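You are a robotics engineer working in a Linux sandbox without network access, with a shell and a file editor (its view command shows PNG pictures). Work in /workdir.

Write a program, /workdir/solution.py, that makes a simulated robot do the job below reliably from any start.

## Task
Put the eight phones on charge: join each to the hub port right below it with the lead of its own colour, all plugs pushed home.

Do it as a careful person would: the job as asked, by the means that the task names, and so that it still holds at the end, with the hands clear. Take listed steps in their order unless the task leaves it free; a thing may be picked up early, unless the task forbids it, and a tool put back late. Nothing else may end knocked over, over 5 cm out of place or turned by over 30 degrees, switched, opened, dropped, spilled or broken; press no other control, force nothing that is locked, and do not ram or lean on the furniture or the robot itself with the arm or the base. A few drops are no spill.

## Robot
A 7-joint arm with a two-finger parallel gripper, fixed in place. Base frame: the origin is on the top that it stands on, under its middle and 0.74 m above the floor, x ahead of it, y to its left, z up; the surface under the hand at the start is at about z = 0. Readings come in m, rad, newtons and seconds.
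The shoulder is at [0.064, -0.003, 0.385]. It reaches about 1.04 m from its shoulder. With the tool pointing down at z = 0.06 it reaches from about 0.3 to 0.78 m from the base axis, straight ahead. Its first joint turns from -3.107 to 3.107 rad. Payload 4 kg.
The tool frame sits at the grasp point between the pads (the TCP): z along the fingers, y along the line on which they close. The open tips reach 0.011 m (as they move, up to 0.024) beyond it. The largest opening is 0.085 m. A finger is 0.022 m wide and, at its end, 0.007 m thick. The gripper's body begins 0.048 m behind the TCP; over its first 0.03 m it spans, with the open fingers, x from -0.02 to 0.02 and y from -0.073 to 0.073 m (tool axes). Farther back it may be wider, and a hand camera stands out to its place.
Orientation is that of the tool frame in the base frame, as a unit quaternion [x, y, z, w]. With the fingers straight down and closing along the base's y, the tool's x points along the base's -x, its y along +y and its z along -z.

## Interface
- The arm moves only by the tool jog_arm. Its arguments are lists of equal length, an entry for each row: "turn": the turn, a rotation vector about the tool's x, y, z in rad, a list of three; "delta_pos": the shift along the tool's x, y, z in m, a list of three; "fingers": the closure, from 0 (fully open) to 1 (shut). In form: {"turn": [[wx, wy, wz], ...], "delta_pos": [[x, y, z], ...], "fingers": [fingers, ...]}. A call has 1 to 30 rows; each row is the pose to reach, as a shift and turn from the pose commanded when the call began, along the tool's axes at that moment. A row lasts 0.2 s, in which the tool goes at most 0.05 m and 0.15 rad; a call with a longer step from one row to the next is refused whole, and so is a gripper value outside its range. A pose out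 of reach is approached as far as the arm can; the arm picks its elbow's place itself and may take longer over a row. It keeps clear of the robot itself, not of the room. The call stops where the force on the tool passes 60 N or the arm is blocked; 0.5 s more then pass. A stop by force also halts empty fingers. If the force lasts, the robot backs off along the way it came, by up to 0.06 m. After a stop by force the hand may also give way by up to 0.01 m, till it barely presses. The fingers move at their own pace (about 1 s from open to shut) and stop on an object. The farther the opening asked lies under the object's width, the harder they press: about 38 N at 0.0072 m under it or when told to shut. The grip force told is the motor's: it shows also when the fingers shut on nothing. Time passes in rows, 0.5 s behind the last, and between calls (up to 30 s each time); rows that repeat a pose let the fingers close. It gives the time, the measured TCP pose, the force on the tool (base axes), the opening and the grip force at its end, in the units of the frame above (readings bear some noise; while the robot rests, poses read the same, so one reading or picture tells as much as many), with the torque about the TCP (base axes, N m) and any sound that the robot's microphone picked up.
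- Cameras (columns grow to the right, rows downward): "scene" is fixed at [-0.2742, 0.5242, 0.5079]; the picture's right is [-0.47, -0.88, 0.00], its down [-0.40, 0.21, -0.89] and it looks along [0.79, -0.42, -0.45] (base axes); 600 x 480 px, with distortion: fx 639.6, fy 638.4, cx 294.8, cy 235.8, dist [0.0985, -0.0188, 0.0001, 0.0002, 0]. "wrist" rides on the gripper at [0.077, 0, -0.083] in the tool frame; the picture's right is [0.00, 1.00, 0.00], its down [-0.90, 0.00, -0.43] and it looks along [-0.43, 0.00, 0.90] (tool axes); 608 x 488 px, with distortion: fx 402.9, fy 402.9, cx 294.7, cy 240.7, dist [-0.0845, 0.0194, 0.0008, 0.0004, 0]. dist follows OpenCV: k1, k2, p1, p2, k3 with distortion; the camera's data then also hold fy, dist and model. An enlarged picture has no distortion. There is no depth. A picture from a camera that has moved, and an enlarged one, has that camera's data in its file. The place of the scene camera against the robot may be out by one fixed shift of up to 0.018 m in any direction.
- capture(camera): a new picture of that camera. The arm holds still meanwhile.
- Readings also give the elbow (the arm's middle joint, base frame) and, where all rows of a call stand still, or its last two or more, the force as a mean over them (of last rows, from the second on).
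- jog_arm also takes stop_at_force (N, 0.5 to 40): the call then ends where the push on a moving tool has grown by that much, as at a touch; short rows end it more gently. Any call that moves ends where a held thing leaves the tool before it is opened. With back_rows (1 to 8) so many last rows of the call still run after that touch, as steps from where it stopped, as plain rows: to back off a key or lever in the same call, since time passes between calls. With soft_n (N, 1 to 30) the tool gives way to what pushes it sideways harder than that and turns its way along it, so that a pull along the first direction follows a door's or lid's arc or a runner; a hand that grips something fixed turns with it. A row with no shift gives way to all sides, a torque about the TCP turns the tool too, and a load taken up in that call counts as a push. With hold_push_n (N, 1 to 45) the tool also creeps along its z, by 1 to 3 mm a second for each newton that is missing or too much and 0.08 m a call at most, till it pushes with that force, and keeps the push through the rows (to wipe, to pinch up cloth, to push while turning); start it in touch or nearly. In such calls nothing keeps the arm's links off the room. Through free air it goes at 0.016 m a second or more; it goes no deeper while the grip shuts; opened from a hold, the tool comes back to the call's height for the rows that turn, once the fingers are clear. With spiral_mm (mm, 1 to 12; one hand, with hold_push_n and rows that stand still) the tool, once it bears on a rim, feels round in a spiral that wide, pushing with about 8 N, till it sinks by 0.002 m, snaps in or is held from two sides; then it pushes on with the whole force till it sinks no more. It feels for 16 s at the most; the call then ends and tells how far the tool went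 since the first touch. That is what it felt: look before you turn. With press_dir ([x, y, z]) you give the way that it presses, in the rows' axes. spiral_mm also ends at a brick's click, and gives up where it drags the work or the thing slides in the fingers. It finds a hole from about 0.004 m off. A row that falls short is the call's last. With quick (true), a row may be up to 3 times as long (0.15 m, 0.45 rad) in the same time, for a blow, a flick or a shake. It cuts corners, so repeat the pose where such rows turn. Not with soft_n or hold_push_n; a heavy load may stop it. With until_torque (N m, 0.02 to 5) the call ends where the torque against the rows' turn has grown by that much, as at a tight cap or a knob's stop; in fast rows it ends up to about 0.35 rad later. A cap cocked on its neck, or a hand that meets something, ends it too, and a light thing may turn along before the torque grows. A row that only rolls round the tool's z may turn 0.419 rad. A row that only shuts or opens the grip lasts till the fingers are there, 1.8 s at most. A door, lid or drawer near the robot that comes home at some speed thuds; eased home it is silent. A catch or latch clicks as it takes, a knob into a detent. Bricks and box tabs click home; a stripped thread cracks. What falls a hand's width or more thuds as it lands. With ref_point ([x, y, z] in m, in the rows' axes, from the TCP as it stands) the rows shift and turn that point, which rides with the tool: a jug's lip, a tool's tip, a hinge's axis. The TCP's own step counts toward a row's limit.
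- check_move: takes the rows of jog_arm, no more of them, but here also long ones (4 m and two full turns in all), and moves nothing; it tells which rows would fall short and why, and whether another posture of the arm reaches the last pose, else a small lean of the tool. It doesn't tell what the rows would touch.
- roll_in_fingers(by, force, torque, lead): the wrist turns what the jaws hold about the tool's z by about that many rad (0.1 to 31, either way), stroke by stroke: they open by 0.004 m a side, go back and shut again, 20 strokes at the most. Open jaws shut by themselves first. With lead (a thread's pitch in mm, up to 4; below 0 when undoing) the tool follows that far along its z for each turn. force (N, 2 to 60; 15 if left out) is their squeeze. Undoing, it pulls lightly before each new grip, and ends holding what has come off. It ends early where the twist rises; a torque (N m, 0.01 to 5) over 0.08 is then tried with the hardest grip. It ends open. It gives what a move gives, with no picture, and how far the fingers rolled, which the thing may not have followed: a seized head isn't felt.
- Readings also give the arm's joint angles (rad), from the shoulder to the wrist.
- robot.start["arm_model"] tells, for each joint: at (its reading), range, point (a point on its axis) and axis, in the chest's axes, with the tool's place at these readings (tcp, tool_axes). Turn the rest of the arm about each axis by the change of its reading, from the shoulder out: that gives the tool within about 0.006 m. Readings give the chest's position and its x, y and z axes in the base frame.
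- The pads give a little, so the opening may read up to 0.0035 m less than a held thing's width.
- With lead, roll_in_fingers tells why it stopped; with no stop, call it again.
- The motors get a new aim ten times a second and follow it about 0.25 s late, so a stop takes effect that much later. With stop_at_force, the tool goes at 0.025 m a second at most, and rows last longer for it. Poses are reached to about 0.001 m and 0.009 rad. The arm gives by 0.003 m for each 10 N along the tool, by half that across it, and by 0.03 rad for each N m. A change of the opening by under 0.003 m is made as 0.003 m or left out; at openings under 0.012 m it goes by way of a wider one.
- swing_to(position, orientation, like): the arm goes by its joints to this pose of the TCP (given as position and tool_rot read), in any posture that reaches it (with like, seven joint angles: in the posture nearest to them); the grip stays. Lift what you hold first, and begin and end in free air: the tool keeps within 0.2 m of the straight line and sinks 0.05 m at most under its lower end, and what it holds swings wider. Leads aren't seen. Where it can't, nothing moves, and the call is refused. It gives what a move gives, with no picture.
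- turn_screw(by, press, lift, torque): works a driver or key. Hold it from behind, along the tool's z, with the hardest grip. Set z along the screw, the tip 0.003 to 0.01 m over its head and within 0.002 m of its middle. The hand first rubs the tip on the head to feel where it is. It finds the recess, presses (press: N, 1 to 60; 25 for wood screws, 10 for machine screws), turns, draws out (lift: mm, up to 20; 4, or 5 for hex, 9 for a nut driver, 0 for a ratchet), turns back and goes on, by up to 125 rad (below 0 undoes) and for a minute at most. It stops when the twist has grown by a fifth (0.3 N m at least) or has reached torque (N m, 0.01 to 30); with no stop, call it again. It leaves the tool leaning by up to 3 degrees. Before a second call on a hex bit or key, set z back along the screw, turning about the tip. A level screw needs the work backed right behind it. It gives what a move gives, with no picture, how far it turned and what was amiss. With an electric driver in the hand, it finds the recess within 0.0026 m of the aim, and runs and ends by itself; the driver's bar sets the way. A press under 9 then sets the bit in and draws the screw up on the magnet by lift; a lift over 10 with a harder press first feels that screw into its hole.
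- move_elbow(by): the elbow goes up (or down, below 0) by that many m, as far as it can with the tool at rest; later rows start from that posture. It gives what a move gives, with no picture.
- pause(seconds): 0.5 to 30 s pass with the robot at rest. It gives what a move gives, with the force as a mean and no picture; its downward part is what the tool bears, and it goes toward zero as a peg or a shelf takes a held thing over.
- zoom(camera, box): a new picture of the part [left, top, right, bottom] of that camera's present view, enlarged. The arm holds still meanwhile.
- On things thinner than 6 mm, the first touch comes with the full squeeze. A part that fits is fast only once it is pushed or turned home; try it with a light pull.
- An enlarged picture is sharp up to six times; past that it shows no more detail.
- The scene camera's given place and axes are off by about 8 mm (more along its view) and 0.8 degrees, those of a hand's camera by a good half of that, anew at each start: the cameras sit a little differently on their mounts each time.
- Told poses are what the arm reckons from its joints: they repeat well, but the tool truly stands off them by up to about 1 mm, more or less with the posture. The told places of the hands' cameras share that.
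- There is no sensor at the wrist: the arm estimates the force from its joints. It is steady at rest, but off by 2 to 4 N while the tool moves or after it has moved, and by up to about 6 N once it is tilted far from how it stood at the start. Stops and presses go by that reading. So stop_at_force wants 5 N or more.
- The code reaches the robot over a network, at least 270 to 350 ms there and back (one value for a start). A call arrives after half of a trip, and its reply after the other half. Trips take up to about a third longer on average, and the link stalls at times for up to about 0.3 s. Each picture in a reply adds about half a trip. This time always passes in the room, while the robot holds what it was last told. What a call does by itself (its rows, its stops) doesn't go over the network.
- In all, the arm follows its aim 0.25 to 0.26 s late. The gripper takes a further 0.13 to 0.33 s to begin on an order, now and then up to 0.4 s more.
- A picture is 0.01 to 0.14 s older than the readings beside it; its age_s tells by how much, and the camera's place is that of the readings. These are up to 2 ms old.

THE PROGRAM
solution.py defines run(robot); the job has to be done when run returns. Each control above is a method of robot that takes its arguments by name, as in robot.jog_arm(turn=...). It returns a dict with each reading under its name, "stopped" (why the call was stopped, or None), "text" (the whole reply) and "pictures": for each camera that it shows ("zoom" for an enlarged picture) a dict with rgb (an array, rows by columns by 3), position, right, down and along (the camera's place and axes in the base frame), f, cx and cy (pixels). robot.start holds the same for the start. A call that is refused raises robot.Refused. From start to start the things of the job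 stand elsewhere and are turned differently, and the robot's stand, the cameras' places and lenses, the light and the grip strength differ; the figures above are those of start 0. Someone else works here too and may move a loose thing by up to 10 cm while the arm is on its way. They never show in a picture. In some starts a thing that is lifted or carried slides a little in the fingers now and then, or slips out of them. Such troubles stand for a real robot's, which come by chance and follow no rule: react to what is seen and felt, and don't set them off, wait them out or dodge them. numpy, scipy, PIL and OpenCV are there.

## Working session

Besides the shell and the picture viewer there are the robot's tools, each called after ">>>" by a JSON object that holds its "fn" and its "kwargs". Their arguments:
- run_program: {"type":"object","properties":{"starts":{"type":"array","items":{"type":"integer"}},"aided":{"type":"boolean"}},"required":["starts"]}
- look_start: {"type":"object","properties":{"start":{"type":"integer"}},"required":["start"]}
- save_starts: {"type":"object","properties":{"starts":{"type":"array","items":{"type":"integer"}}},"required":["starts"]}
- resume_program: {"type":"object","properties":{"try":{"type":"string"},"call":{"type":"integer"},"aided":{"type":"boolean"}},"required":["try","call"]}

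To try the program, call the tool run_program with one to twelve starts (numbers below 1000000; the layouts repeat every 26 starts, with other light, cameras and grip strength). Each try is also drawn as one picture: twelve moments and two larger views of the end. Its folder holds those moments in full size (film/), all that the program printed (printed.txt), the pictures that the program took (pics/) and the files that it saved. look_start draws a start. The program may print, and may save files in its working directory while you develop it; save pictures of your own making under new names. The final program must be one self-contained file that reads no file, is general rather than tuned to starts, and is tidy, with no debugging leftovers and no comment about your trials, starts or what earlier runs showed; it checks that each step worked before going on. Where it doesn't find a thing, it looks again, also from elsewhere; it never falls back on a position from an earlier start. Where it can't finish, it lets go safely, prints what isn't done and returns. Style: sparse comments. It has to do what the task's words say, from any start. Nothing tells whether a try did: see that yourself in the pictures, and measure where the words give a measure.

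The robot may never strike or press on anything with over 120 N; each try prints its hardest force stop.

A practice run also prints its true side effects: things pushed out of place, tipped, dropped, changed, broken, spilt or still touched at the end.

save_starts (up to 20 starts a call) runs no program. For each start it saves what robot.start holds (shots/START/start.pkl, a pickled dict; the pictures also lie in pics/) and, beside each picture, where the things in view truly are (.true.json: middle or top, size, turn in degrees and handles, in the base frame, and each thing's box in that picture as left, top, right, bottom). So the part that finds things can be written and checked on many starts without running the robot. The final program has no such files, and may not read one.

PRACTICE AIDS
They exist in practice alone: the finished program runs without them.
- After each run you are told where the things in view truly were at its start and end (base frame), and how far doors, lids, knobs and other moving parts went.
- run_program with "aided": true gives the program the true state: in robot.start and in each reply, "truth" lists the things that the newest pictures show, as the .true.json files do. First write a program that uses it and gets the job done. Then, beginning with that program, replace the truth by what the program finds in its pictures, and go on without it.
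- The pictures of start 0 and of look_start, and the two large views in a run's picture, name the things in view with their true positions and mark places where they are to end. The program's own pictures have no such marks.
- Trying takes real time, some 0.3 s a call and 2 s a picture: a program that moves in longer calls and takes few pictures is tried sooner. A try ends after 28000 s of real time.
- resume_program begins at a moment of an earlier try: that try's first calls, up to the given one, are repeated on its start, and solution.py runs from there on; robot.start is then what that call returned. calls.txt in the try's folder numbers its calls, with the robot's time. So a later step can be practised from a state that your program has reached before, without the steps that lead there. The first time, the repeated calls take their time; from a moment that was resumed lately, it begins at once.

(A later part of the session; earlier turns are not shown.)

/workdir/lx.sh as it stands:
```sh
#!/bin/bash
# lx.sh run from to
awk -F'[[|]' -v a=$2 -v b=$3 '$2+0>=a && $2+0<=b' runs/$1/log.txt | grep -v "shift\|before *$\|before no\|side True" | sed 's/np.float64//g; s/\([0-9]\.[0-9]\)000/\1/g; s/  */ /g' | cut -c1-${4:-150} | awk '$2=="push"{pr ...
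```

>>> {"fn": "run_program", "kwargs": {"starts": [317,318,320,322,323,324,329,330,331,333,334,337]}}

```text
start 317: the program ran to its end; ended at 1215 s after 751 calls; force stops 0; side effects: none; picture: runs/044_start317/film.png
truly, at the start (base frame, m): red charging lead middle [0.372, 0.11, 0.002]; wide red plug middle [0.327, 0.166, 0.004], turned 25.0 degrees; small red plug middle [0.359, 0.179, 0.004], turned 25.0 degrees; yellow charging lead middle [0.544, 0.141, 0.002]; wide yellow plug middle [0.543, 0.214, 0.004], turned -13.0 degrees; small yellow plug middle [0.576, 0.205, 0.004], turned -13.0 degrees; blue charging lead middle [0.307, 0.178, 0.002]; wide blue plug middle [0.316, 0.233, 0.004], turned 5.0 degrees; small blue plug middle [0.35, 0.235, 0.004], turned 5.0 degrees; white charging lead middle [0.428, 0.14, 0.002]; wide white plug middle [0.409, 0.21, 0.004], turned 1.0 degrees; small white plug middle [0.443, 0.21, 0.004], turned 1.0 degrees; green charging lead middle [0.715, 0.101, 0.002]; wide green plug middle [0.696, 0.165, 0.004], turned 2.0 degrees; small green plug middle [0.721, 0.175, 0.004], turned 0.0 degrees; purple charging lead middle [0.746, 0.168, 0.002]
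truly, at the end (base frame, m): red charging lead middle [0.32, 0.27, 0.047]; wide red plug middle [0.297, 0.292, 0.032], turned 0.0 degrees; small red plug middle [0.297, 0.345, 0.079], turned 0.0 degrees; yellow charging lead middle [0.386, 0.272, 0.044]; wide yellow plug middle [0.363, 0.292, 0.032], turned 0.0 degrees; small yellow plug middle [0.363, 0.345, 0.079], turned 0.0 degrees; blue charging lead middle [0.403, 0.267, 0.052]; wide blue plug middle [0.429, 0.292, 0.032], turned 0.0 degrees; small blue plug middle [0.429, 0.345, 0.079], turned 0.0 degrees; white charging lead middle [0.519, 0.274, 0.045]; wide white plug middle [0.495, 0.292, 0.032], turned 0.0 degrees; small white plug middle [0.495, 0.345, 0.079], turned 0.0 degrees; green charging lead middle [0.585, 0.275, 0.046]; wide green plug middle [0.561, 0.292, 0.032], turned 0.0 degrees; small green plug middle [0.561, 0.345, 0.079], turned 0.0 degrees; purple charging lead middle [0.655, 0.282, 0.05]
All phones are on charge.

start 318: the program ran to its end; ended at 1239 s after 774 calls; force stops 0; side effects: none; picture: runs/044_start318/film.png
truly, at the start (base frame, m): red charging lead middle [0.366, 0.109, 0.002]; wide red plug middle [0.34, 0.177, 0.004], turned 7.0 degrees; small red plug middle [0.374, 0.18, 0.004], turned 7.0 degrees; yellow charging lead middle [0.56, 0.192, 0.002]; wide yellow plug middle [0.54, 0.261, 0.004], turned 3.0 degrees; small yellow plug middle [0.574, 0.262, 0.004], turned 3.0 degrees; blue charging lead middle [0.284, 0.113, 0.002]; wide blue plug middle [0.271, 0.184, 0.004], turned -3.0 degrees; small blue plug middle [0.305, 0.181, 0.004], turned -3.0 degrees; white charging lead middle [0.41, 0.192, 0.002]; wide white plug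 middle [0.406, 0.264, 0.004], turned -10.0 degrees; small white plug middle [0.439, 0.257, 0.004], turned -10.0 degrees; green charging lead middle [0.679, 0.102, 0.002]; wide green plug middle [0.678, 0.174, 0.004], turned -13.0 degrees; small green plug middle [0.711, 0.165, 0.004], turned -13.0 degrees; purple charging lead middle [0.803, 0.137, 0.002]
truly, at the end (base frame, m): red charging lead middle [0.32, 0.27, 0.047]; wide red plug middle [0.297, 0.292, 0.032], turned 0.0 degrees; small red plug middle [0.298, 0.345, 0.079], turned 0.0 degrees; yellow charging lead middle [0.391, 0.275, 0.048]; wide yellow plug middle [0.363, 0.292, 0.032], turned 0.0 degrees; small yellow plug middle [0.363, 0.345, 0.079], turned 0.0 degrees; blue charging lead middle [0.452, 0.272, 0.045]; wide blue plug middle [0.429, 0.292, 0.032], turned 0.0 degrees; small blue plug middle [0.429, 0.345, 0.079], turned 0.0 degrees; white charging lead middle [0.518, 0.273, 0.044]; wide white plug middle [0.495, 0.292, 0.032], turned 0.0 degrees; small white plug middle [0.494, 0.345, 0.079], turned 0.0 degrees; green charging lead middle [0.584, 0.27, 0.046]; wide green plug middle [0.561, 0.292, 0.032], turned 0.0 degrees; small green plug middle [0.561, 0.345, 0.079], turned 0.0 degrees; purple charging lead middle [0.646, 0.261, 0.046]
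Setback at port 5: stopped in row 10: the held thing left the tool; the commanded pose is now the measured one
All phones are on charge.

start 320: the program ran to its end; ended at 7341 s after 4476 calls; force stops 1, the hardest at 60 N; side effects: none; picture: runs/044_start320/film.png
truly, at the start (base frame, m): red charging lead middle [0.327, 0.121, 0.002]; wide red plug middle [0.286, 0.18, 0.004], turned 22.0 degrees; small red plug middle [0.318, 0.192, 0.004], turned 20.0 degrees; yellow charging lead middle [0.518, 0.154, 0.002]; wide yellow plug middle [0.493, 0.223, 0.004], turned 7.0 degrees; small yellow plug middle [0.527, 0.225, 0.004], turned 7.0 degrees; blue charging lead middle [0.217, 0.133, 0.002]; wide blue plug middle [0.211, 0.205, 0.004], turned -9.0 degrees; small blue plug middle [0.245, 0.199, 0.004], turned -9.0 degrees; white charging lead middle [0.362, 0.177, 0.002]; wide white plug middle [0.352, 0.249, 0.004], turned -6.0 degrees; small white plug middle [0.386, 0.244, 0.004], turned -6.0 degrees; green charging lead middle [0.649, 0.129, 0.003]; wide green plug middle [0.632, 0.199, 0.004], turned 1.0 degrees; small green plug middle [0.666, 0.198, 0.004], turned 0.0 degrees; purple charging lead middle [0.743, 0.195, 0.002]
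truly, at the end (base frame, m): red charging lead middle [0.27, 0.27, 0.047]; wide red plug middle [0.247, 0.292, 0.032], turned 0.0 degrees; small red plug middle [0.248, 0.345, 0.079], turned 0.0 degrees; yellow charging lead middle [0.336, 0.274, 0.045]; wide yellow plug middle [0.313, 0.292, 0.032], turned 0.0 degrees; small yellow plug middle [0.313, 0.345, 0.079], turned 0.0 degrees; blue charging lead middle [0.402, 0.283, 0.041]; wide blue plug middle [0.379, 0.292, 0.032], turned 0.0 degrees; small blue plug middle [0.379, 0.345, 0.079], turned 0.0 degrees; white charging lead middle [0.494, 0.2, 0.012]; wide white plug middle [0.445, 0.292, 0.032], turned 180.0 degrees; small white plug middle [0.594, 0.176, 0.006], turned -106.0 degrees; green charging lead middle [0.495, 0.283, 0.07]; wide green plug middle [0.511, 0.292, 0.032], turned 180.0 degrees; small green plug middle [0.511, 0.345, 0.079], turned 180.0 degrees; purple charging lead middle [0.595, 0.264, 0.041]
 the plug does not show clearly
Setback at port 4: the plug does not show clearly
Setback at port 4: the plug does not show clearly
Setback at port 4: the plug does not show clearly
Setback at port 4: the plug does not show clearly
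Setback at port 4: the plug does not show clearly
Setback at port 4: the plug does not show clearly
Setback at port 4: the plug is not square in the fingers
Setback at port 4: the plug is not square in the fingers
Setback at port 4: the plug is not square in the fingers
Setback at port 4: the plug is not square in the fingers
Setback at port 4: the plug is not square in the fingers
Setback at port 4: the plug is not square in the fingers
Setback at port 4: the plug is not square in the fingers
Setback at port 4: the plug is not square in the fingers
Setback at port 4: the plug is not square in the fingers
Setback at port 4: the plug is not square in the fingers
Setback at port 4: the plug is not square in the fingers
Setback at port 4: the plug is not square in the fingers
Setback at port 4: the plug is not square in the fingers
Setback at port 4: the plug is not square in the fingers
Setback at port 4: the plug is not square in the fingers
Setback at port 4: the plug is not square in the fingers
Setback at port 4: the plug is not square in the fingers
Setback at port 4: the plug is not square in the fingers
Setback at port 4: the plug is not square in the fingers
Setback at port 4: the plug is not square in the fingers
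Setback at port 4: the plug is not square in the fingers
Setback at port 4: the plug is not square in the fingers
Setback at port 4: the plug is not square in the fingers
Setback at port 4: the plug is not square in the fingers
Setback at port 4: the plug is not square in the fingers
Setback at port 4: the plug is not square in the fingers
Setback at port 4: the plug is not square in the fingers
Setback at port 5: the hand did not get there
Setback at port 5: a finger has landed on something
Setback at port 5: a finger has landed on something
Setback at port 5: a finger has landed on something
Setback at port 5: a finger has landed on something
Setback at port 6: the plug is not square in the fingers
Setback at port 6: the plug is not square in the fingers
Setback at port 6: the plug is not square in the fingers
Setback at port 6: the plug is not square in the fingers
Setback at port 6: the plug is not square in the fingers
Setback at port 6: the plug does not show clearly
Not on charge: the phones at ports [4].

start 322: the program ran to its end; ended at 1226 s after 739 calls; force stops 0; side effects: none; picture: runs/044_start322/film.png
truly, at the start (base frame, m): red charging lead middle [0.287, -0.142, 0.002]; wide red plug middle [0.323, -0.079, 0.004], turned -43.0 degrees; small red plug middle [0.347, -0.103, 0.004], turned -43.0 degrees; yellow charging lead middle [0.5, -0.226, 0.002]; wide yellow plug middle [0.536, -0.163, 0.004], turned -43.0 degrees; small yellow plug middle [0.56, -0.187, 0.004], turned -43.0 degrees; blue charging lead middle [0.314, -0.051, 0.002]; wide blue plug middle [0.368, -0.007, 0.004], turned -59.0 degrees; small blue plug middle [0.385, -0.037, 0.004], turned -60.0 degrees; white charging lead middle [0.363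, -0.134, 0.002]; wide white plug middle [0.414, -0.082, 0.004], turned -58.0 degrees; small white plug middle [0.431, -0.111, 0.004], turned -58.0 degrees; green charging lead middle [0.491, -0.367, 0.002]; wide green plug middle [0.523, -0.302, 0.004], turned -40.0 degrees; small green plug middle [0.548, -0.325, 0.004], turned -40.0 degrees; purple charging lead middle [0.599, -0.408, 0.002]
truly, at the end (base frame, m): red charging lead middle [0.386, 0.002, 0.046]; wide red plug middle [0.381, 0.032, 0.032], turned -45.0 degrees; small red plug middle [0.419, 0.069, 0.079], turned -45.0 degrees; yellow charging lead middle [0.433, -0.042, 0.043]; wide yellow plug middle [0.428, -0.015, 0.032], turned -45.0 degrees; small yellow plug middle [0.466, 0.023, 0.079], turned -45.0 degrees; blue charging lead middle [0.462, -0.097, 0.051]; wide blue plug middle [0.475, -0.062, 0.032], turned -45.0 degrees; small blue plug middle [0.512, -0.024, 0.079], turned -45.0 degrees; white charging lead middle [0.523, -0.139, 0.046]; wide white plug middle [0.521, -0.108, 0.032], turned -45.0 degrees; small white plug middle [0.559, -0.07, 0.079], turned -45.0 degrees; green charging lead middle [0.569, -0.185, 0.044]; wide green plug middle [0.568, -0.155, 0.032], turned -45.0 degrees; small green plug middle [0.605, -0.117, 0.079], turned -45.0 degrees; purple charging lead middle [0.616, -0.233, 0.047]
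Setback at port 8: stopped in row 8: the held thing left the tool; the commanded pose is now the measured one
All phones are on charge.

start 323: the program ran to its end; ended at 1126 s after 714 calls; force stops 0; side effects: none; picture: runs/044_start323/film.png
truly, at the start (base frame, m): red charging lead middle [0.341, 0.151, 0.002]; wide red plug middle [0.339, 0.223, 0.004], turned -11.0 degrees; small red plug middle [0.372, 0.215, 0.004], turned -11.0 degrees; yellow charging lead middle [0.574, 0.169, 0.002]; wide yellow plug middle [0.546, 0.236, 0.004], turned 9.0 degrees; small yellow plug middle [0.58, 0.24, 0.004], turned 9.0 degrees; blue charging lead middle [0.278, 0.168, 0.002]; wide blue plug middle [0.26, 0.238, 0.004], turned 2.0 degrees; small blue plug middle [0.294, 0.238, 0.004], turned 2.0 degrees; white charging lead middle [0.412, 0.214, 0.002]; wide white plug middle [0.39, 0.283, 0.004], turned 4.0 degrees; small white plug middle [0.424, 0.284, 0.004], turned 4.0 degrees; green charging lead middle [0.682, 0.144, 0.002]; wide green plug middle [0.686, 0.217, 0.004], turned -16.0 degrees; small green plug middle [0.718, 0.206, 0.004], turned -16.0 degrees; purple charging lead middle [0.746, 0.227, 0.002]
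truly, at the end (base frame, m): red charging lead middle [0.322, 0.327, 0.046]; wide red plug middle [0.297, 0.342, 0.032], turned 0.0 degrees; small red plug middle [0.297, 0.395, 0.079], turned 0.0 degrees; yellow charging lead middle [0.386, 0.323, 0.044]; wide yellow plug middle [0.363, 0.342, 0.032], turned 0.0 degrees; small yellow plug middle [0.363, 0.395, 0.079], turned 0.0 degrees; blue charging lead middle [0.453, 0.323, 0.046]; wide blue plug middle [0.429, 0.342, 0.033], turned 0.0 degrees; small blue plug middle [0.43, 0.395, 0.079], turned 0.0 degrees; white charging lead middle [0.519, 0.316, 0.047]; wide white plug middle [0.495, 0.342, 0.032], turned 0.0 degrees; small white plug middle [0.495, 0.395, 0.079], turned 0.0 degrees; green charging lead middle [0.583, 0.323, 0.044]; wide green plug middle [0.561, 0.342, 0.032], turned 0.0 degrees; small green plug middle [0.56, 0.395, 0.079], turned 0.0 degrees; purple charging lead middle [0.652, 0.33, 0.049]
All phones are on charge.

start 324: the program ran to its end; ended at 1135 s after 713 calls; force stops 0; side effects: none; picture: runs/044_start324/film.png
truly, at the start (base frame, m): red charging lead middle [0.36, 0.151, 0.002]; wide red plug middle [0.341, 0.22, 0.004], turned 2.0 degrees; small red plug middle [0.375, 0.22, 0.004], turned 2.0 degrees; yellow charging lead middle [0.551, 0.177, 0.002]; wide yellow plug middle [0.546, 0.25, 0.004], turned -10.0 degrees; small yellow plug middle [0.579, 0.243, 0.004], turned -10.0 degrees; blue charging lead middle [0.263, 0.136, 0.002]; wide blue plug middle [0.268, 0.208, 0.004], turned -18.0 degrees; small blue plug middle [0.3, 0.196, 0.004], turned -18.0 degrees; white charging lead middle [0.404, 0.234, 0.002]; wide white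 plug middle [0.361, 0.293, 0.004], turned 23.0 degrees; small white plug middle [0.393, 0.305, 0.004], turned 23.0 degrees; green charging lead middle [0.696, 0.237, 0.002]; wide green plug middle [0.682, 0.308, 0.004], turned -2.0 degrees; small green plug middle [0.716, 0.305, 0.004], turned -2.0 degrees; purple charging lead middle [0.758, 0.216, 0.002]
truly, at the end (base frame, m): red charging lead middle [0.319, 0.32, 0.047]; wide red plug middle [0.297, 0.342, 0.032], turned 0.0 degrees; small red plug middle [0.297, 0.395, 0.079], turned 0.0 degrees; yellow charging lead middle [0.386, 0.324, 0.045]; wide yellow plug middle [0.363, 0.342, 0.032], turned 0.0 degrees; small yellow plug middle [0.363, 0.395, 0.079], turned 0.0 degrees; blue charging lead middle [0.442, 0.308, 0.063]; wide blue plug middle [0.429, 0.342, 0.032], turned 0.0 degrees; small blue plug middle [0.43, 0.395, 0.079], turned 0.0 degrees; white charging lead middle [0.518, 0.322, 0.044]; wide white plug middle [0.495, 0.342, 0.032], turned 0.0 degrees; small white plug middle [0.495, 0.395, 0.079], turned 0.0 degrees; green charging lead middle [0.584, 0.321, 0.043]; wide green plug middle [0.561, 0.342, 0.032], turned 0.0 degrees; small green plug middle [0.561, 0.395, 0.079], turned 0.0 degrees; purple charging lead middle [0.65, 0.324, 0.044]
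All phones are on charge.

start 329: the program ran to its end; ended at 1074 s after 685 calls; force stops 0; side effects: none; picture: runs/044_start329/film.png
truly, at the start (base frame, m): red charging lead middle [0.342, 0.189, 0.002]; wide red plug middle [0.331, 0.261, 0.004], turned -4.0 degrees; small red plug middle [0.365, 0.257, 0.004], turned -4.0 degrees; yellow charging lead middle [0.575, 0.165, 0.002]; wide yellow plug middle [0.544, 0.231, 0.004], turned 12.0 degrees; small yellow plug middle [0.577, 0.237, 0.004], turned 12.0 degrees; blue charging lead middle [0.265, 0.242, 0.002]; wide blue plug middle [0.25, 0.313, 0.004], turned -2.0 degrees; small blue plug middle [0.284, 0.311, 0.004], turned -2.0 degrees; white charging lead middle [0.449, 0.143, 0.002]; wide white plug middle [0.422, 0.21, 0.004], turned 9.0 degrees; small white plug middle [0.455, 0.214, 0.004], turned 9.0 degrees; green charging lead middle [0.701, 0.135, 0.002]; wide green plug middle [0.675, 0.203, 0.004], turned 7.0 degrees; small green plug middle [0.709, 0.206, 0.004], turned 7.0 degrees; purple charging lead middle [0.745, 0.237, 0.002]
truly, at the end (base frame, m): red charging lead middle [0.32, 0.321, 0.048]; wide red plug middle [0.297, 0.342, 0.032], turned 0.0 degrees; small red plug middle [0.298, 0.395, 0.079], turned 0.0 degrees; yellow charging lead middle [0.386, 0.324, 0.045]; wide yellow plug middle [0.363, 0.342, 0.032], turned 0.0 degrees; small yellow plug middle [0.363, 0.395, 0.079], turned 0.0 degrees; blue charging lead middle [0.452, 0.323, 0.045]; wide blue plug middle [0.429, 0.342, 0.032], turned 0.0 degrees; small blue plug middle [0.429, 0.395, 0.079], turned 0.0 degrees; white charging lead middle [0.518, 0.322, 0.045]; wide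 white plug middle [0.495, 0.342, 0.032], turned 0.0 degrees; small white plug middle [0.494, 0.395, 0.079], turned 0.0 degrees; green charging lead middle [0.584, 0.316, 0.047]; wide green plug middle [0.561, 0.342, 0.032], turned 0.0 degrees; small green plug middle [0.561, 0.395, 0.079], turned 0.0 degrees; purple charging lead middle [0.65, 0.324, 0.044]
All phones are on charge.

start 330: the program ran to its end; ended at 1669 s after 991 calls; force stops 0; side effects: none; picture: runs/044_start330/film.png
truly, at the start (base frame, m): red charging lead middle [0.273, -0.075, 0.002]; wide red plug middle [0.311, -0.013, 0.004], turned -45.0 degrees; small red plug middle [0.334, -0.039, 0.004], turned -45.0 degrees; yellow charging lead middle [0.467, -0.209, 0.002]; wide yellow plug middle [0.49, -0.141, 0.004], turned -33.0 degrees; small yellow plug middle [0.518, -0.16, 0.004], turned -33.0 degrees; blue charging lead middle [0.176, -0.046, 0.002]; wide blue plug middle [0.234, -0.002, 0.004], turned -66.0 degrees; small blue plug middle [0.246, -0.034, 0.004], turned -66.0 degrees; white charging lead middle [0.344, -0.068, 0.002]; wide white plug middle [0.375, -0.002, 0.004], turned -41.0 degrees; small white plug middle [0.4, -0.025, 0.004], turned -41.0 degrees; green charging lead middle [0.492, -0.351, 0.003]; wide green plug middle [0.525, -0.285, 0.004], turned -39.0 degrees; small green plug middle [0.549, -0.308, 0.004], turned -39.0 degrees; purple charging lead middle [0.514, -0.431, 0.002]
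truly, at the end (base frame, m): red charging lead middle [0.347, 0.036, 0.047]; wide red plug middle [0.346, 0.067, 0.032], turned -45.0 degrees; small red plug middle [0.384, 0.105, 0.079], turned -45.0 degrees; yellow charging lead middle [0.397, -0.013, 0.04]; wide yellow plug middle [0.393, 0.02, 0.032], turned -45.0 degrees; small yellow plug middle [0.431, 0.058, 0.079], turned -45.0 degrees; blue charging lead middle [0.442, -0.055, 0.047]; wide blue plug middle [0.439, -0.026, 0.032], turned -45.0 degrees; small blue plug middle [0.477, 0.011, 0.079], turned -45.0 degrees; white charging lead middle [0.492, -0.106, 0.041]; wide white plug middle [0.486, -0.073, 0.032], turned -45.0 degrees; small white plug middle [0.523, -0.035, 0.079], turned -45.0 degrees; green charging lead middle [0.531, -0.154, 0.047]; wide green plug middle [0.533, -0.12, 0.032], turned -45.0 degrees; small green plug middle [0.57, -0.082, 0.079], turned -45.0 degrees; purple charging lead middle [0.584, -0.194, 0.046]
Setback at port 2: the plug has shifted in the fingers
Setback at port 2: a finger has landed on something
All phones are on charge.

start 331: the program ran to its end; ended at 1318 s after 783 calls; force stops 0; side effects: none; picture: runs/044_start331/film.png
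truly, at the start (base frame, m): red charging lead middle [0.356, 0.153, 0.003]; wide red plug middle [0.325, 0.216, 0.004], turned 14.0 degrees; small red plug middle [0.351, 0.225, 0.004], turned 17.0 degrees; yellow charging lead middle [0.559, 0.232, 0.002]; wide yellow plug middle [0.544, 0.303, 0.004], turned -2.0 degrees; small yellow plug middle [0.578, 0.301, 0.004], turned -2.0 degrees; blue charging lead middle [0.355, 0.239, 0.004]; wide blue plug middle [0.31, 0.297, 0.004], turned 27.0 degrees; small blue plug middle [0.337, 0.305, 0.004], turned 28.0 degrees; white charging lead middle [0.401, 0.233, 0.005]; wide white plug middle [0.383, 0.298, 0.004], turned -2.0 degrees; small white plug middle [0.413, 0.306, 0.004], turned 4.0 degrees; green charging lead middle [0.688, 0.145, 0.002]; wide green plug middle [0.685, 0.217, 0.004], turned -11.0 degrees; small green plug middle [0.718, 0.209, 0.004], turned -11.0 degrees; purple charging lead middle [0.783, 0.184, 0.002]
truly, at the end (base frame, m): red charging lead middle [0.325, 0.333, 0.058]; wide red plug middle [0.297, 0.342, 0.033], turned 0.0 degrees; small red plug middle [0.298, 0.395, 0.079], turned 0.0 degrees; yellow charging lead middle [0.386, 0.325, 0.044]; wide yellow plug middle [0.363, 0.342, 0.032], turned 0.0 degrees; small yellow plug middle [0.363, 0.395, 0.079], turned 0.0 degrees; blue charging lead middle [0.452, 0.323, 0.045]; wide blue plug middle [0.429, 0.342, 0.032], turned 0.0 degrees; small blue plug middle [0.428, 0.395, 0.079], turned 0.0 degrees; white charging lead middle [0.519, 0.323, 0.043]; wide white plug middle [0.495, 0.342, 0.032], turned 0.0 degrees; small white plug middle [0.495, 0.395, 0.079], turned 0.0 degrees; green charging lead middle [0.584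, 0.322, 0.044]; wide green plug middle [0.561, 0.342, 0.032], turned 0.0 degrees; small green plug middle [0.561, 0.395, 0.079], turned 0.0 degrees; purple charging lead middle [0.65, 0.324, 0.044]
All phones are on charge.

start 333: the program ran to its end; ended at 1059 s after 670 calls; force stops 0; side effects: none; picture: runs/044_start333/film.png
truly, at the start (base frame, m): red charging lead middle [0.296, 0.166, 0.002]; wide red plug middle [0.287, 0.238, 0.004], turned -6.0 degrees; small red plug middle [0.321, 0.233, 0.004], turned -6.0 degrees; yellow charging lead middle [0.497, 0.212, 0.002]; wide yellow plug middle [0.495, 0.285, 0.004], turned -12.0 degrees; small yellow plug middle [0.528, 0.277, 0.004], turned -12.0 degrees; blue charging lead middle [0.224, 0.229, 0.002]; wide blue plug middle [0.206, 0.299, 0.004], turned 1.0 degrees; small blue plug middle [0.24, 0.298, 0.004], turned 1.0 degrees; white charging lead middle [0.367, 0.22, 0.002]; wide white plug middle [0.353, 0.291, 0.004], turned -2.0 degrees; small white plug middle [0.387, 0.289, 0.004], turned -2.0 degrees; green charging lead middle [0.646, 0.204, 0.002]; wide green plug middle [0.635, 0.275, 0.004], turned -5.0 degrees; small green plug middle [0.669, 0.271, 0.004], turned -5.0 degrees; purple charging lead middle [0.73, 0.247, 0.002]
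truly, at the end (base frame, m): red charging lead middle [0.269, 0.32, 0.048]; wide red plug middle [0.247, 0.342, 0.032], turned 0.0 degrees; small red plug middle [0.247, 0.395, 0.079], turned 0.0 degrees; yellow charging lead middle [0.337, 0.316, 0.044]; wide yellow plug middle [0.313, 0.342, 0.032], turned 0.0 degrees; small yellow plug middle [0.313, 0.395, 0.079], turned 0.0 degrees; blue charging lead middle [0.402, 0.323, 0.046]; wide blue plug middle [0.379, 0.342, 0.033], turned 0.0 degrees; small blue plug middle [0.379, 0.395, 0.079], turned 0.0 degrees; white charging lead middle [0.468, 0.325, 0.046]; wide white plug middle [0.445, 0.342, 0.032], turned 0.0 degrees; small white plug middle [0.445, 0.395, 0.079], turned 0.0 degrees; green charging lead middle [0.533, 0.32, 0.043]; wide green plug middle [0.511, 0.342, 0.032], turned 0.0 degrees; small green plug middle [0.511, 0.395, 0.079], turned 0.0 degrees; purple charging lead middle [0.599, 0.326, 0.043]
All phones are on charge.

start 334: the program ran to its end; ended at 1228 s after 737 calls; force stops 0; side effects: none; picture: runs/044_start334/film.png
truly, at the start (base frame, m): red charging lead middle [0.377, 0.148, 0.002]; wide red plug middle [0.338, 0.209, 0.004], turned 19.0 degrees; small red plug middle [0.371, 0.219, 0.004], turned 19.0 degrees; yellow charging lead middle [0.584, 0.235, 0.002]; wide yellow plug middle [0.549, 0.299, 0.004], turned 15.0 degrees; small yellow plug middle [0.582, 0.306, 0.004], turned 15.0 degrees; blue charging lead middle [0.318, 0.227, 0.002]; wide blue plug middle [0.296, 0.283, 0.004], turned 31.0 degrees; small blue plug middle [0.326, 0.299, 0.004], turned 31.0 degrees; white charging lead middle [0.395, 0.215, 0.002]; wide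 white plug middle [0.381, 0.288, 0.004], turned -21.0 degrees; small white plug middle [0.413, 0.275, 0.004], turned -21.0 degrees; green charging lead middle [0.684, 0.143, 0.002]; wide green plug middle [0.669, 0.214, 0.004], turned -1.0 degrees; small green plug middle [0.703, 0.212, 0.004], turned -1.0 degrees; purple charging lead middle [0.768, 0.233, 0.002]
truly, at the end (base frame, m): red charging lead middle [0.321, 0.323, 0.044]; wide red plug middle [0.297, 0.342, 0.032], turned 0.0 degrees; small red plug middle [0.297, 0.395, 0.079], turned 0.0 degrees; yellow charging lead middle [0.391, 0.324, 0.048]; wide yellow plug middle [0.363, 0.342, 0.032], turned 0.0 degrees; small yellow plug middle [0.363, 0.395, 0.079], turned 0.0 degrees; blue charging lead middle [0.413, 0.309, 0.05]; wide blue plug middle [0.429, 0.342, 0.032], turned 0.0 degrees; small blue plug middle [0.429, 0.395, 0.079], turned 0.0 degrees; white charging lead middle [0.529, 0.34, 0.057]; wide white plug middle [0.495, 0.342, 0.032], turned 0.0 degrees; small white plug middle [0.495, 0.395, 0.079], turned 0.0 degrees; green charging lead middle [0.584, 0.325, 0.044]; wide green plug middle [0.561, 0.342, 0.032], turned 0.0 degrees; small green plug middle [0.561, 0.395, 0.079], turned 0.0 degrees; purple charging lead middle [0.65, 0.324, 0.044]
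All phones are on charge.

start 337: the program ran to its end; ended at 1187 s after 735 calls; force stops 0; side effects: none; picture: runs/044_start337/film.png
truly, at the start (base frame, m): red charging lead middle [0.339, 0.163, 0.004]; wide red plug middle [0.344, 0.234, 0.004], turned -18.0 degrees; small red plug middle [0.376, 0.224, 0.004], turned -17.0 degrees; yellow charging lead middle [0.561, 0.207, 0.002]; wide yellow plug middle [0.547, 0.279, 0.004], turned -2.0 degrees; small yellow plug middle [0.581, 0.276, 0.004], turned -2.0 degrees; blue charging lead middle [0.296, 0.187, 0.003]; wide blue plug middle [0.261, 0.251, 0.004], turned 17.0 degrees; small blue plug middle [0.293, 0.257, 0.004], turned 15.0 degrees; white charging lead middle [0.388, 0.251, 0.002]; wide white plug middle [0.339, 0.307, 0.004], turned 7.0 degrees; small white plug middle [0.373, 0.31, 0.004], turned 7.0 degrees; green charging lead middle [0.709, 0.238, 0.002]; wide green plug middle [0.688, 0.307, 0.004], turned 4.0 degrees; small green plug middle [0.722, 0.308, 0.004], turned 4.0 degrees; purple charging lead middle [0.769, 0.115, 0.002]
truly, at the end (base frame, m): red charging lead middle [0.316, 0.309, 0.052]; wide red plug middle [0.297, 0.342, 0.032], turned 0.0 degrees; small red plug middle [0.297, 0.395, 0.079], turned 0.0 degrees; yellow charging lead middle [0.386, 0.324, 0.044]; wide yellow plug middle [0.363, 0.342, 0.032], turned 0.0 degrees; small yellow plug middle [0.363, 0.395, 0.079], turned 0.0 degrees; blue charging lead middle [0.449, 0.31, 0.054]; wide blue plug middle [0.429, 0.342, 0.032], turned 0.0 degrees; small blue plug middle [0.429, 0.395, 0.079], turned 0.0 degrees; white charging lead middle [0.533, 0.345, 0.059]; wide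 white plug middle [0.495, 0.342, 0.032], turned 0.0 degrees; small white plug middle [0.495, 0.395, 0.079], turned 0.0 degrees; green charging lead middle [0.584, 0.325, 0.044]; wide green plug middle [0.561, 0.342, 0.032], turned 0.0 degrees; small green plug middle [0.561, 0.395, 0.079], turned 0.0 degrees; purple charging lead middle [0.655, 0.338, 0.06]
All phones are on charge.
```

```bash
cd /workdir; cp -r src keep/src044; cat > dg.sh <<'E'
#!/bin/bash
# dg.sh run_start : one line per port
awk '/=== port/{printf "\n %s k%s ",$1,$4} /EV cannot/{gsub(/[][(),]|array/," "); printf "C(%.0f,%.0f,%.0f) ",$4*1000,$5*1000,$7*57.3} /EV draw/{printf "D%s ",$4} /EV unplug/{printf "U "} /heard: pop/{printf "%s ",($0~/pop, pop/)?"PP":"P"} / park /{printf "%s%s ",substr($4,1,1),$3} /close . small/{gsub(/[][]/," "); printf "S(%.0f,%.0f,%s) ",$5*1000,$6*1000,$9} /SETBACK/{printf "<%s %s> ",$1,substr($0,length($0)-14,14)} /EV (regrip|press)/{printf "%s ",$3} /heard: thud/{printf "THUD "} /passed|60 N/{printf "FORCE "}' runs/$1/log.txt | cut -c1-${2:-600}; echo
E
chmod +x dg.sh; ./dg.sh 044_start320 700; ./dg.sh 044_start330; grep -n "  ! " runs/044_start320/log.txt | grep -v "snap\|pop" | head
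```

```text
 [24|12] k0 d2 l3 S(84,-98,-61) 
 [134|41] k1 d6 S(74,-60,-33) 
 [222|66] k2 S(82,-78,-49) 
 [290|85] k3 l3 l3 l3 l3 l3 l3 l3 <[543|171] t show clearly> <[562|179] t show clearly> l3 l3 <[673|222] o longer there> l3 l3 l3 <[809|271] o longer there> l3 s3 l3 l3 l3 l3 l3 <[1114|381] in the fingers> 
 [1120|383] k3 <[1164|403] in the fingers> <[1210|423] in the fingers> l3 <[1300|461] t show clearly> <[1343|481] t show clearly> l3 <[1433|519] t show clearly> <[1476|539] t show clearly> l3 <[1542|565] t show clearly> <[1585|585] t show clearly> l3 <[1675|623] t show clearly> <[1718|643] t show clearly> l3 l3 press regrip S(83,-94,-51) <[1917|706] in the fingers> S(85,-92,-52) <[1932|711] in the fingers> U P S(82,-91,-47) <[1973|720] in the fingers> S(85,-89,-49) <[1988|725] in the fingers> U P 
 [2010|731] k3 l3 S(78,-85,-40) <[2080|751] in the fingers> S(80,-82,-40) <[2095|756] in the fingers> U P S(77,-85,-39) <[2135|765] in the fingers> S(77,-84,-39) <[2150|770] in the fingers> U P l3 s3 S(78,-71,-36) <[2287|812] in the fingers> S(80,-68,-36) <[2302|817] in the fingers> U P S(80,-76,-39) <[2343|826] in the fingers> S(82,-72,-39) <[2358|831] in the fingers> U P l3 S(78,-71,-35) <[2448|855] in the fingers> S(78,-70,-36) <[2463|860] in the fingers> U P S(78,-74,-37) <[2503|869] in the fingers> S(78,-73,-37) <[2518|874] in the fingers> 
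 [2524|876] k3 S(82,-70,-37) <[2536|881] in the fingers> S(83,-67,-36) <[2551|886] in the fingers> U P l3 S(76,-69,-33) <[2666|922] in the fingers> S(81,-66,-34) <[2681|927] in the fingers> U P S(79,-77,-40) <[2721|936] in the fingers> S(81,-73,-39) <[2736|941] in the fingers> U P l3 S(76,-68,-32) <[2850|977] in the fingers> S(80,-64,-33) <[2865|982] in the fingers> U P S(78,-71,-34) <[2905|991] in the fingers> S(78,-70,-35) <[2920|996] in the fingers> U P l3 s3 l3 S(77,-68,-33) <[3079|1044] in the fingers> 
 [3085|1046] k4 d4 S(71,-50,-25) 
 [3173|1070] k5 l7 S(88,-88,-53) press regrip 
 [3293|1097] k4 press regrip C(0,0,0) U P C(0,0,0) U P C(0,0,0) U <[3379|1118]  not get there> press regrip C(0,0,0) U P P l5 l5 l4 l4 l4 l4 l4 S(-40,-102,-114) <[3696|1206] d on something> S(27,-97,-33) <[3715|1211] d on something> press regrip S(43,-97,-29) <[3760|1217] d on something> S(36,-94,-45) <[3777|1222] d on something> U P S(22,-152,-64) 
 [3837|1234] k5 press regrip S(69,-104,-39) FORCE <[3915|1249] in the fingers> S(62,-94,-35) <[3930|1254] in the fingers> U P S(62,-113,-43) <[3970|1263] in the fingers> S(63,-111,-48) <[3985|1268] in the fingers> press regrip S(66,-113,-47) <[4029|1274] in the fingers> S(68,-114,131) <[4043|1279] t show clearly> U P l5 press regrip S(72,-106,-37) 
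 [4194|1309] k4 press regrip 
 [4228|1314] k6 press regrip S(78,-67,-39) 
 [4326|1334] k7 S(63,-91,-21) 
 [4418|1368] k7 press regrip 


 [26|13] k0 l2 d3 S(80,-75,-43) 
 [135|42] k1 d6 S(32,-20,9) <[220|63] in the fingers> S(10,11,28) <[237|69] d on something> U P C(0,0,0) U P l1 S(62,-64,-15) 
 [386|106] k2 S(72,-85,-41) 
 [454|125] k3 s3 s3 d3 l3 S(49,-50,-10) 
 [635|180] k4 d4 S(83,-77,-45) 
 [725|205] k5 d7 S(49,-32,-5) 
 [813|230] k6 S(75,-61,-35) 
 [879|249] k7 s7 S(60,-84,-35) 

1080:[3427|1124]   ! jog_arm stopped in row 3: the force on the tool changed by as much as was asked; the commanded pose now lies on the row's line, as far along as the tool got []
1147:[3717|1211]   ! jog_arm stopped in row 3: the force on the tool changed by as much as was asked; the commanded pose now lies on the row's line, as far along as the tool got []
1263:[3915|1249]   ! jog_arm stopped in row 1: the force on the tool passed its limit at 60 N (the readings are from after the stop); the commanded pose is now the measured one []
1296:[3970|1263]   ! jog_arm stopped in row 2: the held thing left the tool; the commanded pose is now the measured one []
```

```bash
cd /workdir && ./lx.sh 044_start320 290 680 120 | grep -v "grip cable\|standoff" | head -42; grep -h "grip small" runs/044_start320/log.txt | awk '{printf "%s ",$4}'; echo; grep -h "grip wide" runs/044_start320/log.txt | awk '{printf "%s ",$4}'; python3 - <<'E'
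import cv2,glob,numpy as np
fs=sorted(glob.glob('runs/044_start320/map*.jpg'),key=lambda f:int(f.split('map')[1][:-4]))
fs=[f for f in fs if 85<int(f.split('map')[1][:-4])<230]
print(len(fs))
ims=[]
for f in fs[:15]:
    im=cv2.imread(f)[20:,200:700].copy(); im=cv2.resize(im,None,fx=.72,fy=.72); cv2.putText(im,f[-10:-4],(3,14),0,.5,(255,0,0),1); ims.append(im)
ims+=[np.zeros_like(ims[0])]*(-len(ims)%5)
cv2.imwrite('v/m.jpg',np.vstack([np.hstack(ims[i:i+5]) for i in range(0,len(ims),5)]))
E
```

```text
[290|85] inspect 1 [0.3, -0.5]
[290|85] === port 3 496.0
[290|85] inspect 3 [-1000.0, -1000.0]
[302|90] scan 3:2/0.5 4:2/0.2 5:2/0.7 6:2/0.8 7:2/0.4 map090
[302|90] park 3 lift [ 0.235 -0.3726 0.002 ] [ 0.28 -0.41 0. ] 0.0
[325|96] scan 3:2/0.7 4:2/0.3 5:2/0.7 6:2/0.8 7:2/0.4 map096
[325|96] park 3 lift [ 0.2521 -0.3666 0.002 ] [ 0.28 -0.41 0. ] 0.0
[349|102] scan 3:1/0.8 4:2/0.3 5:2/0.7 6:2/0.8 7:2/0.4 map102
[373|114] scan 3:2/0.8 4:2/0.3 5:2/0.7 6:2/0.8 7:2/0.4 map114
[373|114] park 3 lift [ 0.3048 -0.3939 0.002 ] [ 0.28 -0.43 0. ] 0.0
[396|120] scan 3:2/0.8 4:2/0.4 5:2/0.7 6:2/0.8 7:2/0.4 map120
[396|120] park 3 lift [ 0.2726 -0.403 0.002 ] [ 0.28 -0.41 0. ] 0.0
[419|126] scan 3:1/0.5 4:2/0.3 5:2/0.7 6:2/0.8 7:2/0.3 map126
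[443|138] scan 3:1/0.6 4:2/0.3 5:2/0.7 6:2/0.8 7:2/0.3 map138
[443|138] park 3 lift [ 0.2524 -0.3948 0.002 ] [ 0.28 -0.43 0. ] 0.0
[466|144] scan 3:1/0.4 4:2/0.3 5:2/0.7 6:2/0.8 7:2/0.2 map144
[490|156] scan 3:1/0.7 4:2/0.3 5:2/0.7 6:2/0.8 7:2/0.2 map156
[490|156] park 3 lift [ 0.2689 -0.4345 0.002 ] [ 0.28 -0.43 0. ] 0.0
[514|162] scan 3:2/0.7 4:2/0.4 5:2/0.7 6:2/0.8 7:2/0.4 map162
[514|162] park 3 lift [ 0.2559 -0.4143 0.002 ] [ 0.28 -0.41 0. ] 0.0
[538|168] scan 3:2/0.7 4:2/0.4 5:2/0.7 6:2/0.8 7:2/0.3 map168
[541|170] side 0.9499
[543|171] close 3 wide [ 0.109 -0.3038 0.0052] yaw -25 pitch 7 score 0.61 
[543|171] SETBACK 3 the plug does not show clearly 
[545|171] inspect 3 [-1000.0, -1000.0]
[557|176] scan 3:2/0.7 4:2/0.3 5:2/0.7 6:2/0.8 7:2/0.3 map176
[560|178] side 0.9994
[562|179] close 3 wide [ 0.1091 -0.3039 0.0054] yaw -24 pitch 8 score 0.62 
[562|179] SETBACK 3 the plug does not show clearly 
[564|179] inspect 3 [-1000.0, -1000.0]
[576|184] scan 3:2/0.7 4:2/0.4 5:2/0.7 6:2/0.8 7:2/0.4 map184
[576|184] park 3 lift [ 0.2851 -0.4092 0.002 ] [ 0.28 -0.41 0. ] 0.0
[599|190] scan 3:1/0.7 4:2/0.4 5:2/0.7 6:2/0.8 7:2/0.4 map190
[623|202] scan 3:1/0.7 4:2/0.4 5:2/0.7 6:2/0.8 7:2/0.4 map202
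[623|202] park 3 lift [ 0.2801 -0.4052 0.002 ] [ 0.28 -0.43 0. ] 0.0
[646|208] scan 3:1/0.7 4:2/0.3 5:2/0.7 6:2/0.8 7:2/0.4 map208
[670|220] scan 3:2/0.7 4:2/0.3 5:2/0.7 6:2/0.8 7:2/0.4 map220
[673|222] side False
[673|222] side 0.6447
[673|222] SETBACK 3 the plug is no longer there 
[675|222] inspect 3 [-1000.0, -1000.0]
0.0121 0.0121 0.0121 0.0076 0.0076 0.0076 0.0072 0.0072 0.0072 0.0137 0.0076 0.0079 0.0076 0.0076 0.0076 0.0137 0.0076 0.0140 0.0076 0.0079 0.0076 0.0076 0.0079 0.0076 0.0137 0.0076 0.0137 0.0137 0.0072 0.0140 0.0121 0.0121 0.0121 0.0121 0.0121 0.0121 0.0121 0.0121 0.0000 0.0079 0.0000 0.0076 0.0079 0.0128 0.0121 0.0121 0.0121 
0.0160 0.0160 0.0160 0.0180 0.0180 0.0180 0.0160 0.0160 0.0160 0.0160 0.0160 0.0160 0.0160 0.0160 0.0160 0.0160 0.0160 0.0160 0.0164 0.0160 0.0160 0.0160 0.0160 0.0160 0.0160 0.0160 0.0160 0.0160 0.0160 0.0164 0.0160 0.0157 0.0160 0.0160 0.0160 0.0160 0.0160 0.0160 0.0160 0.0160 0.0160 0.0160 0.0160 0.0160 0.0160 0.0160 0.0160 18
```

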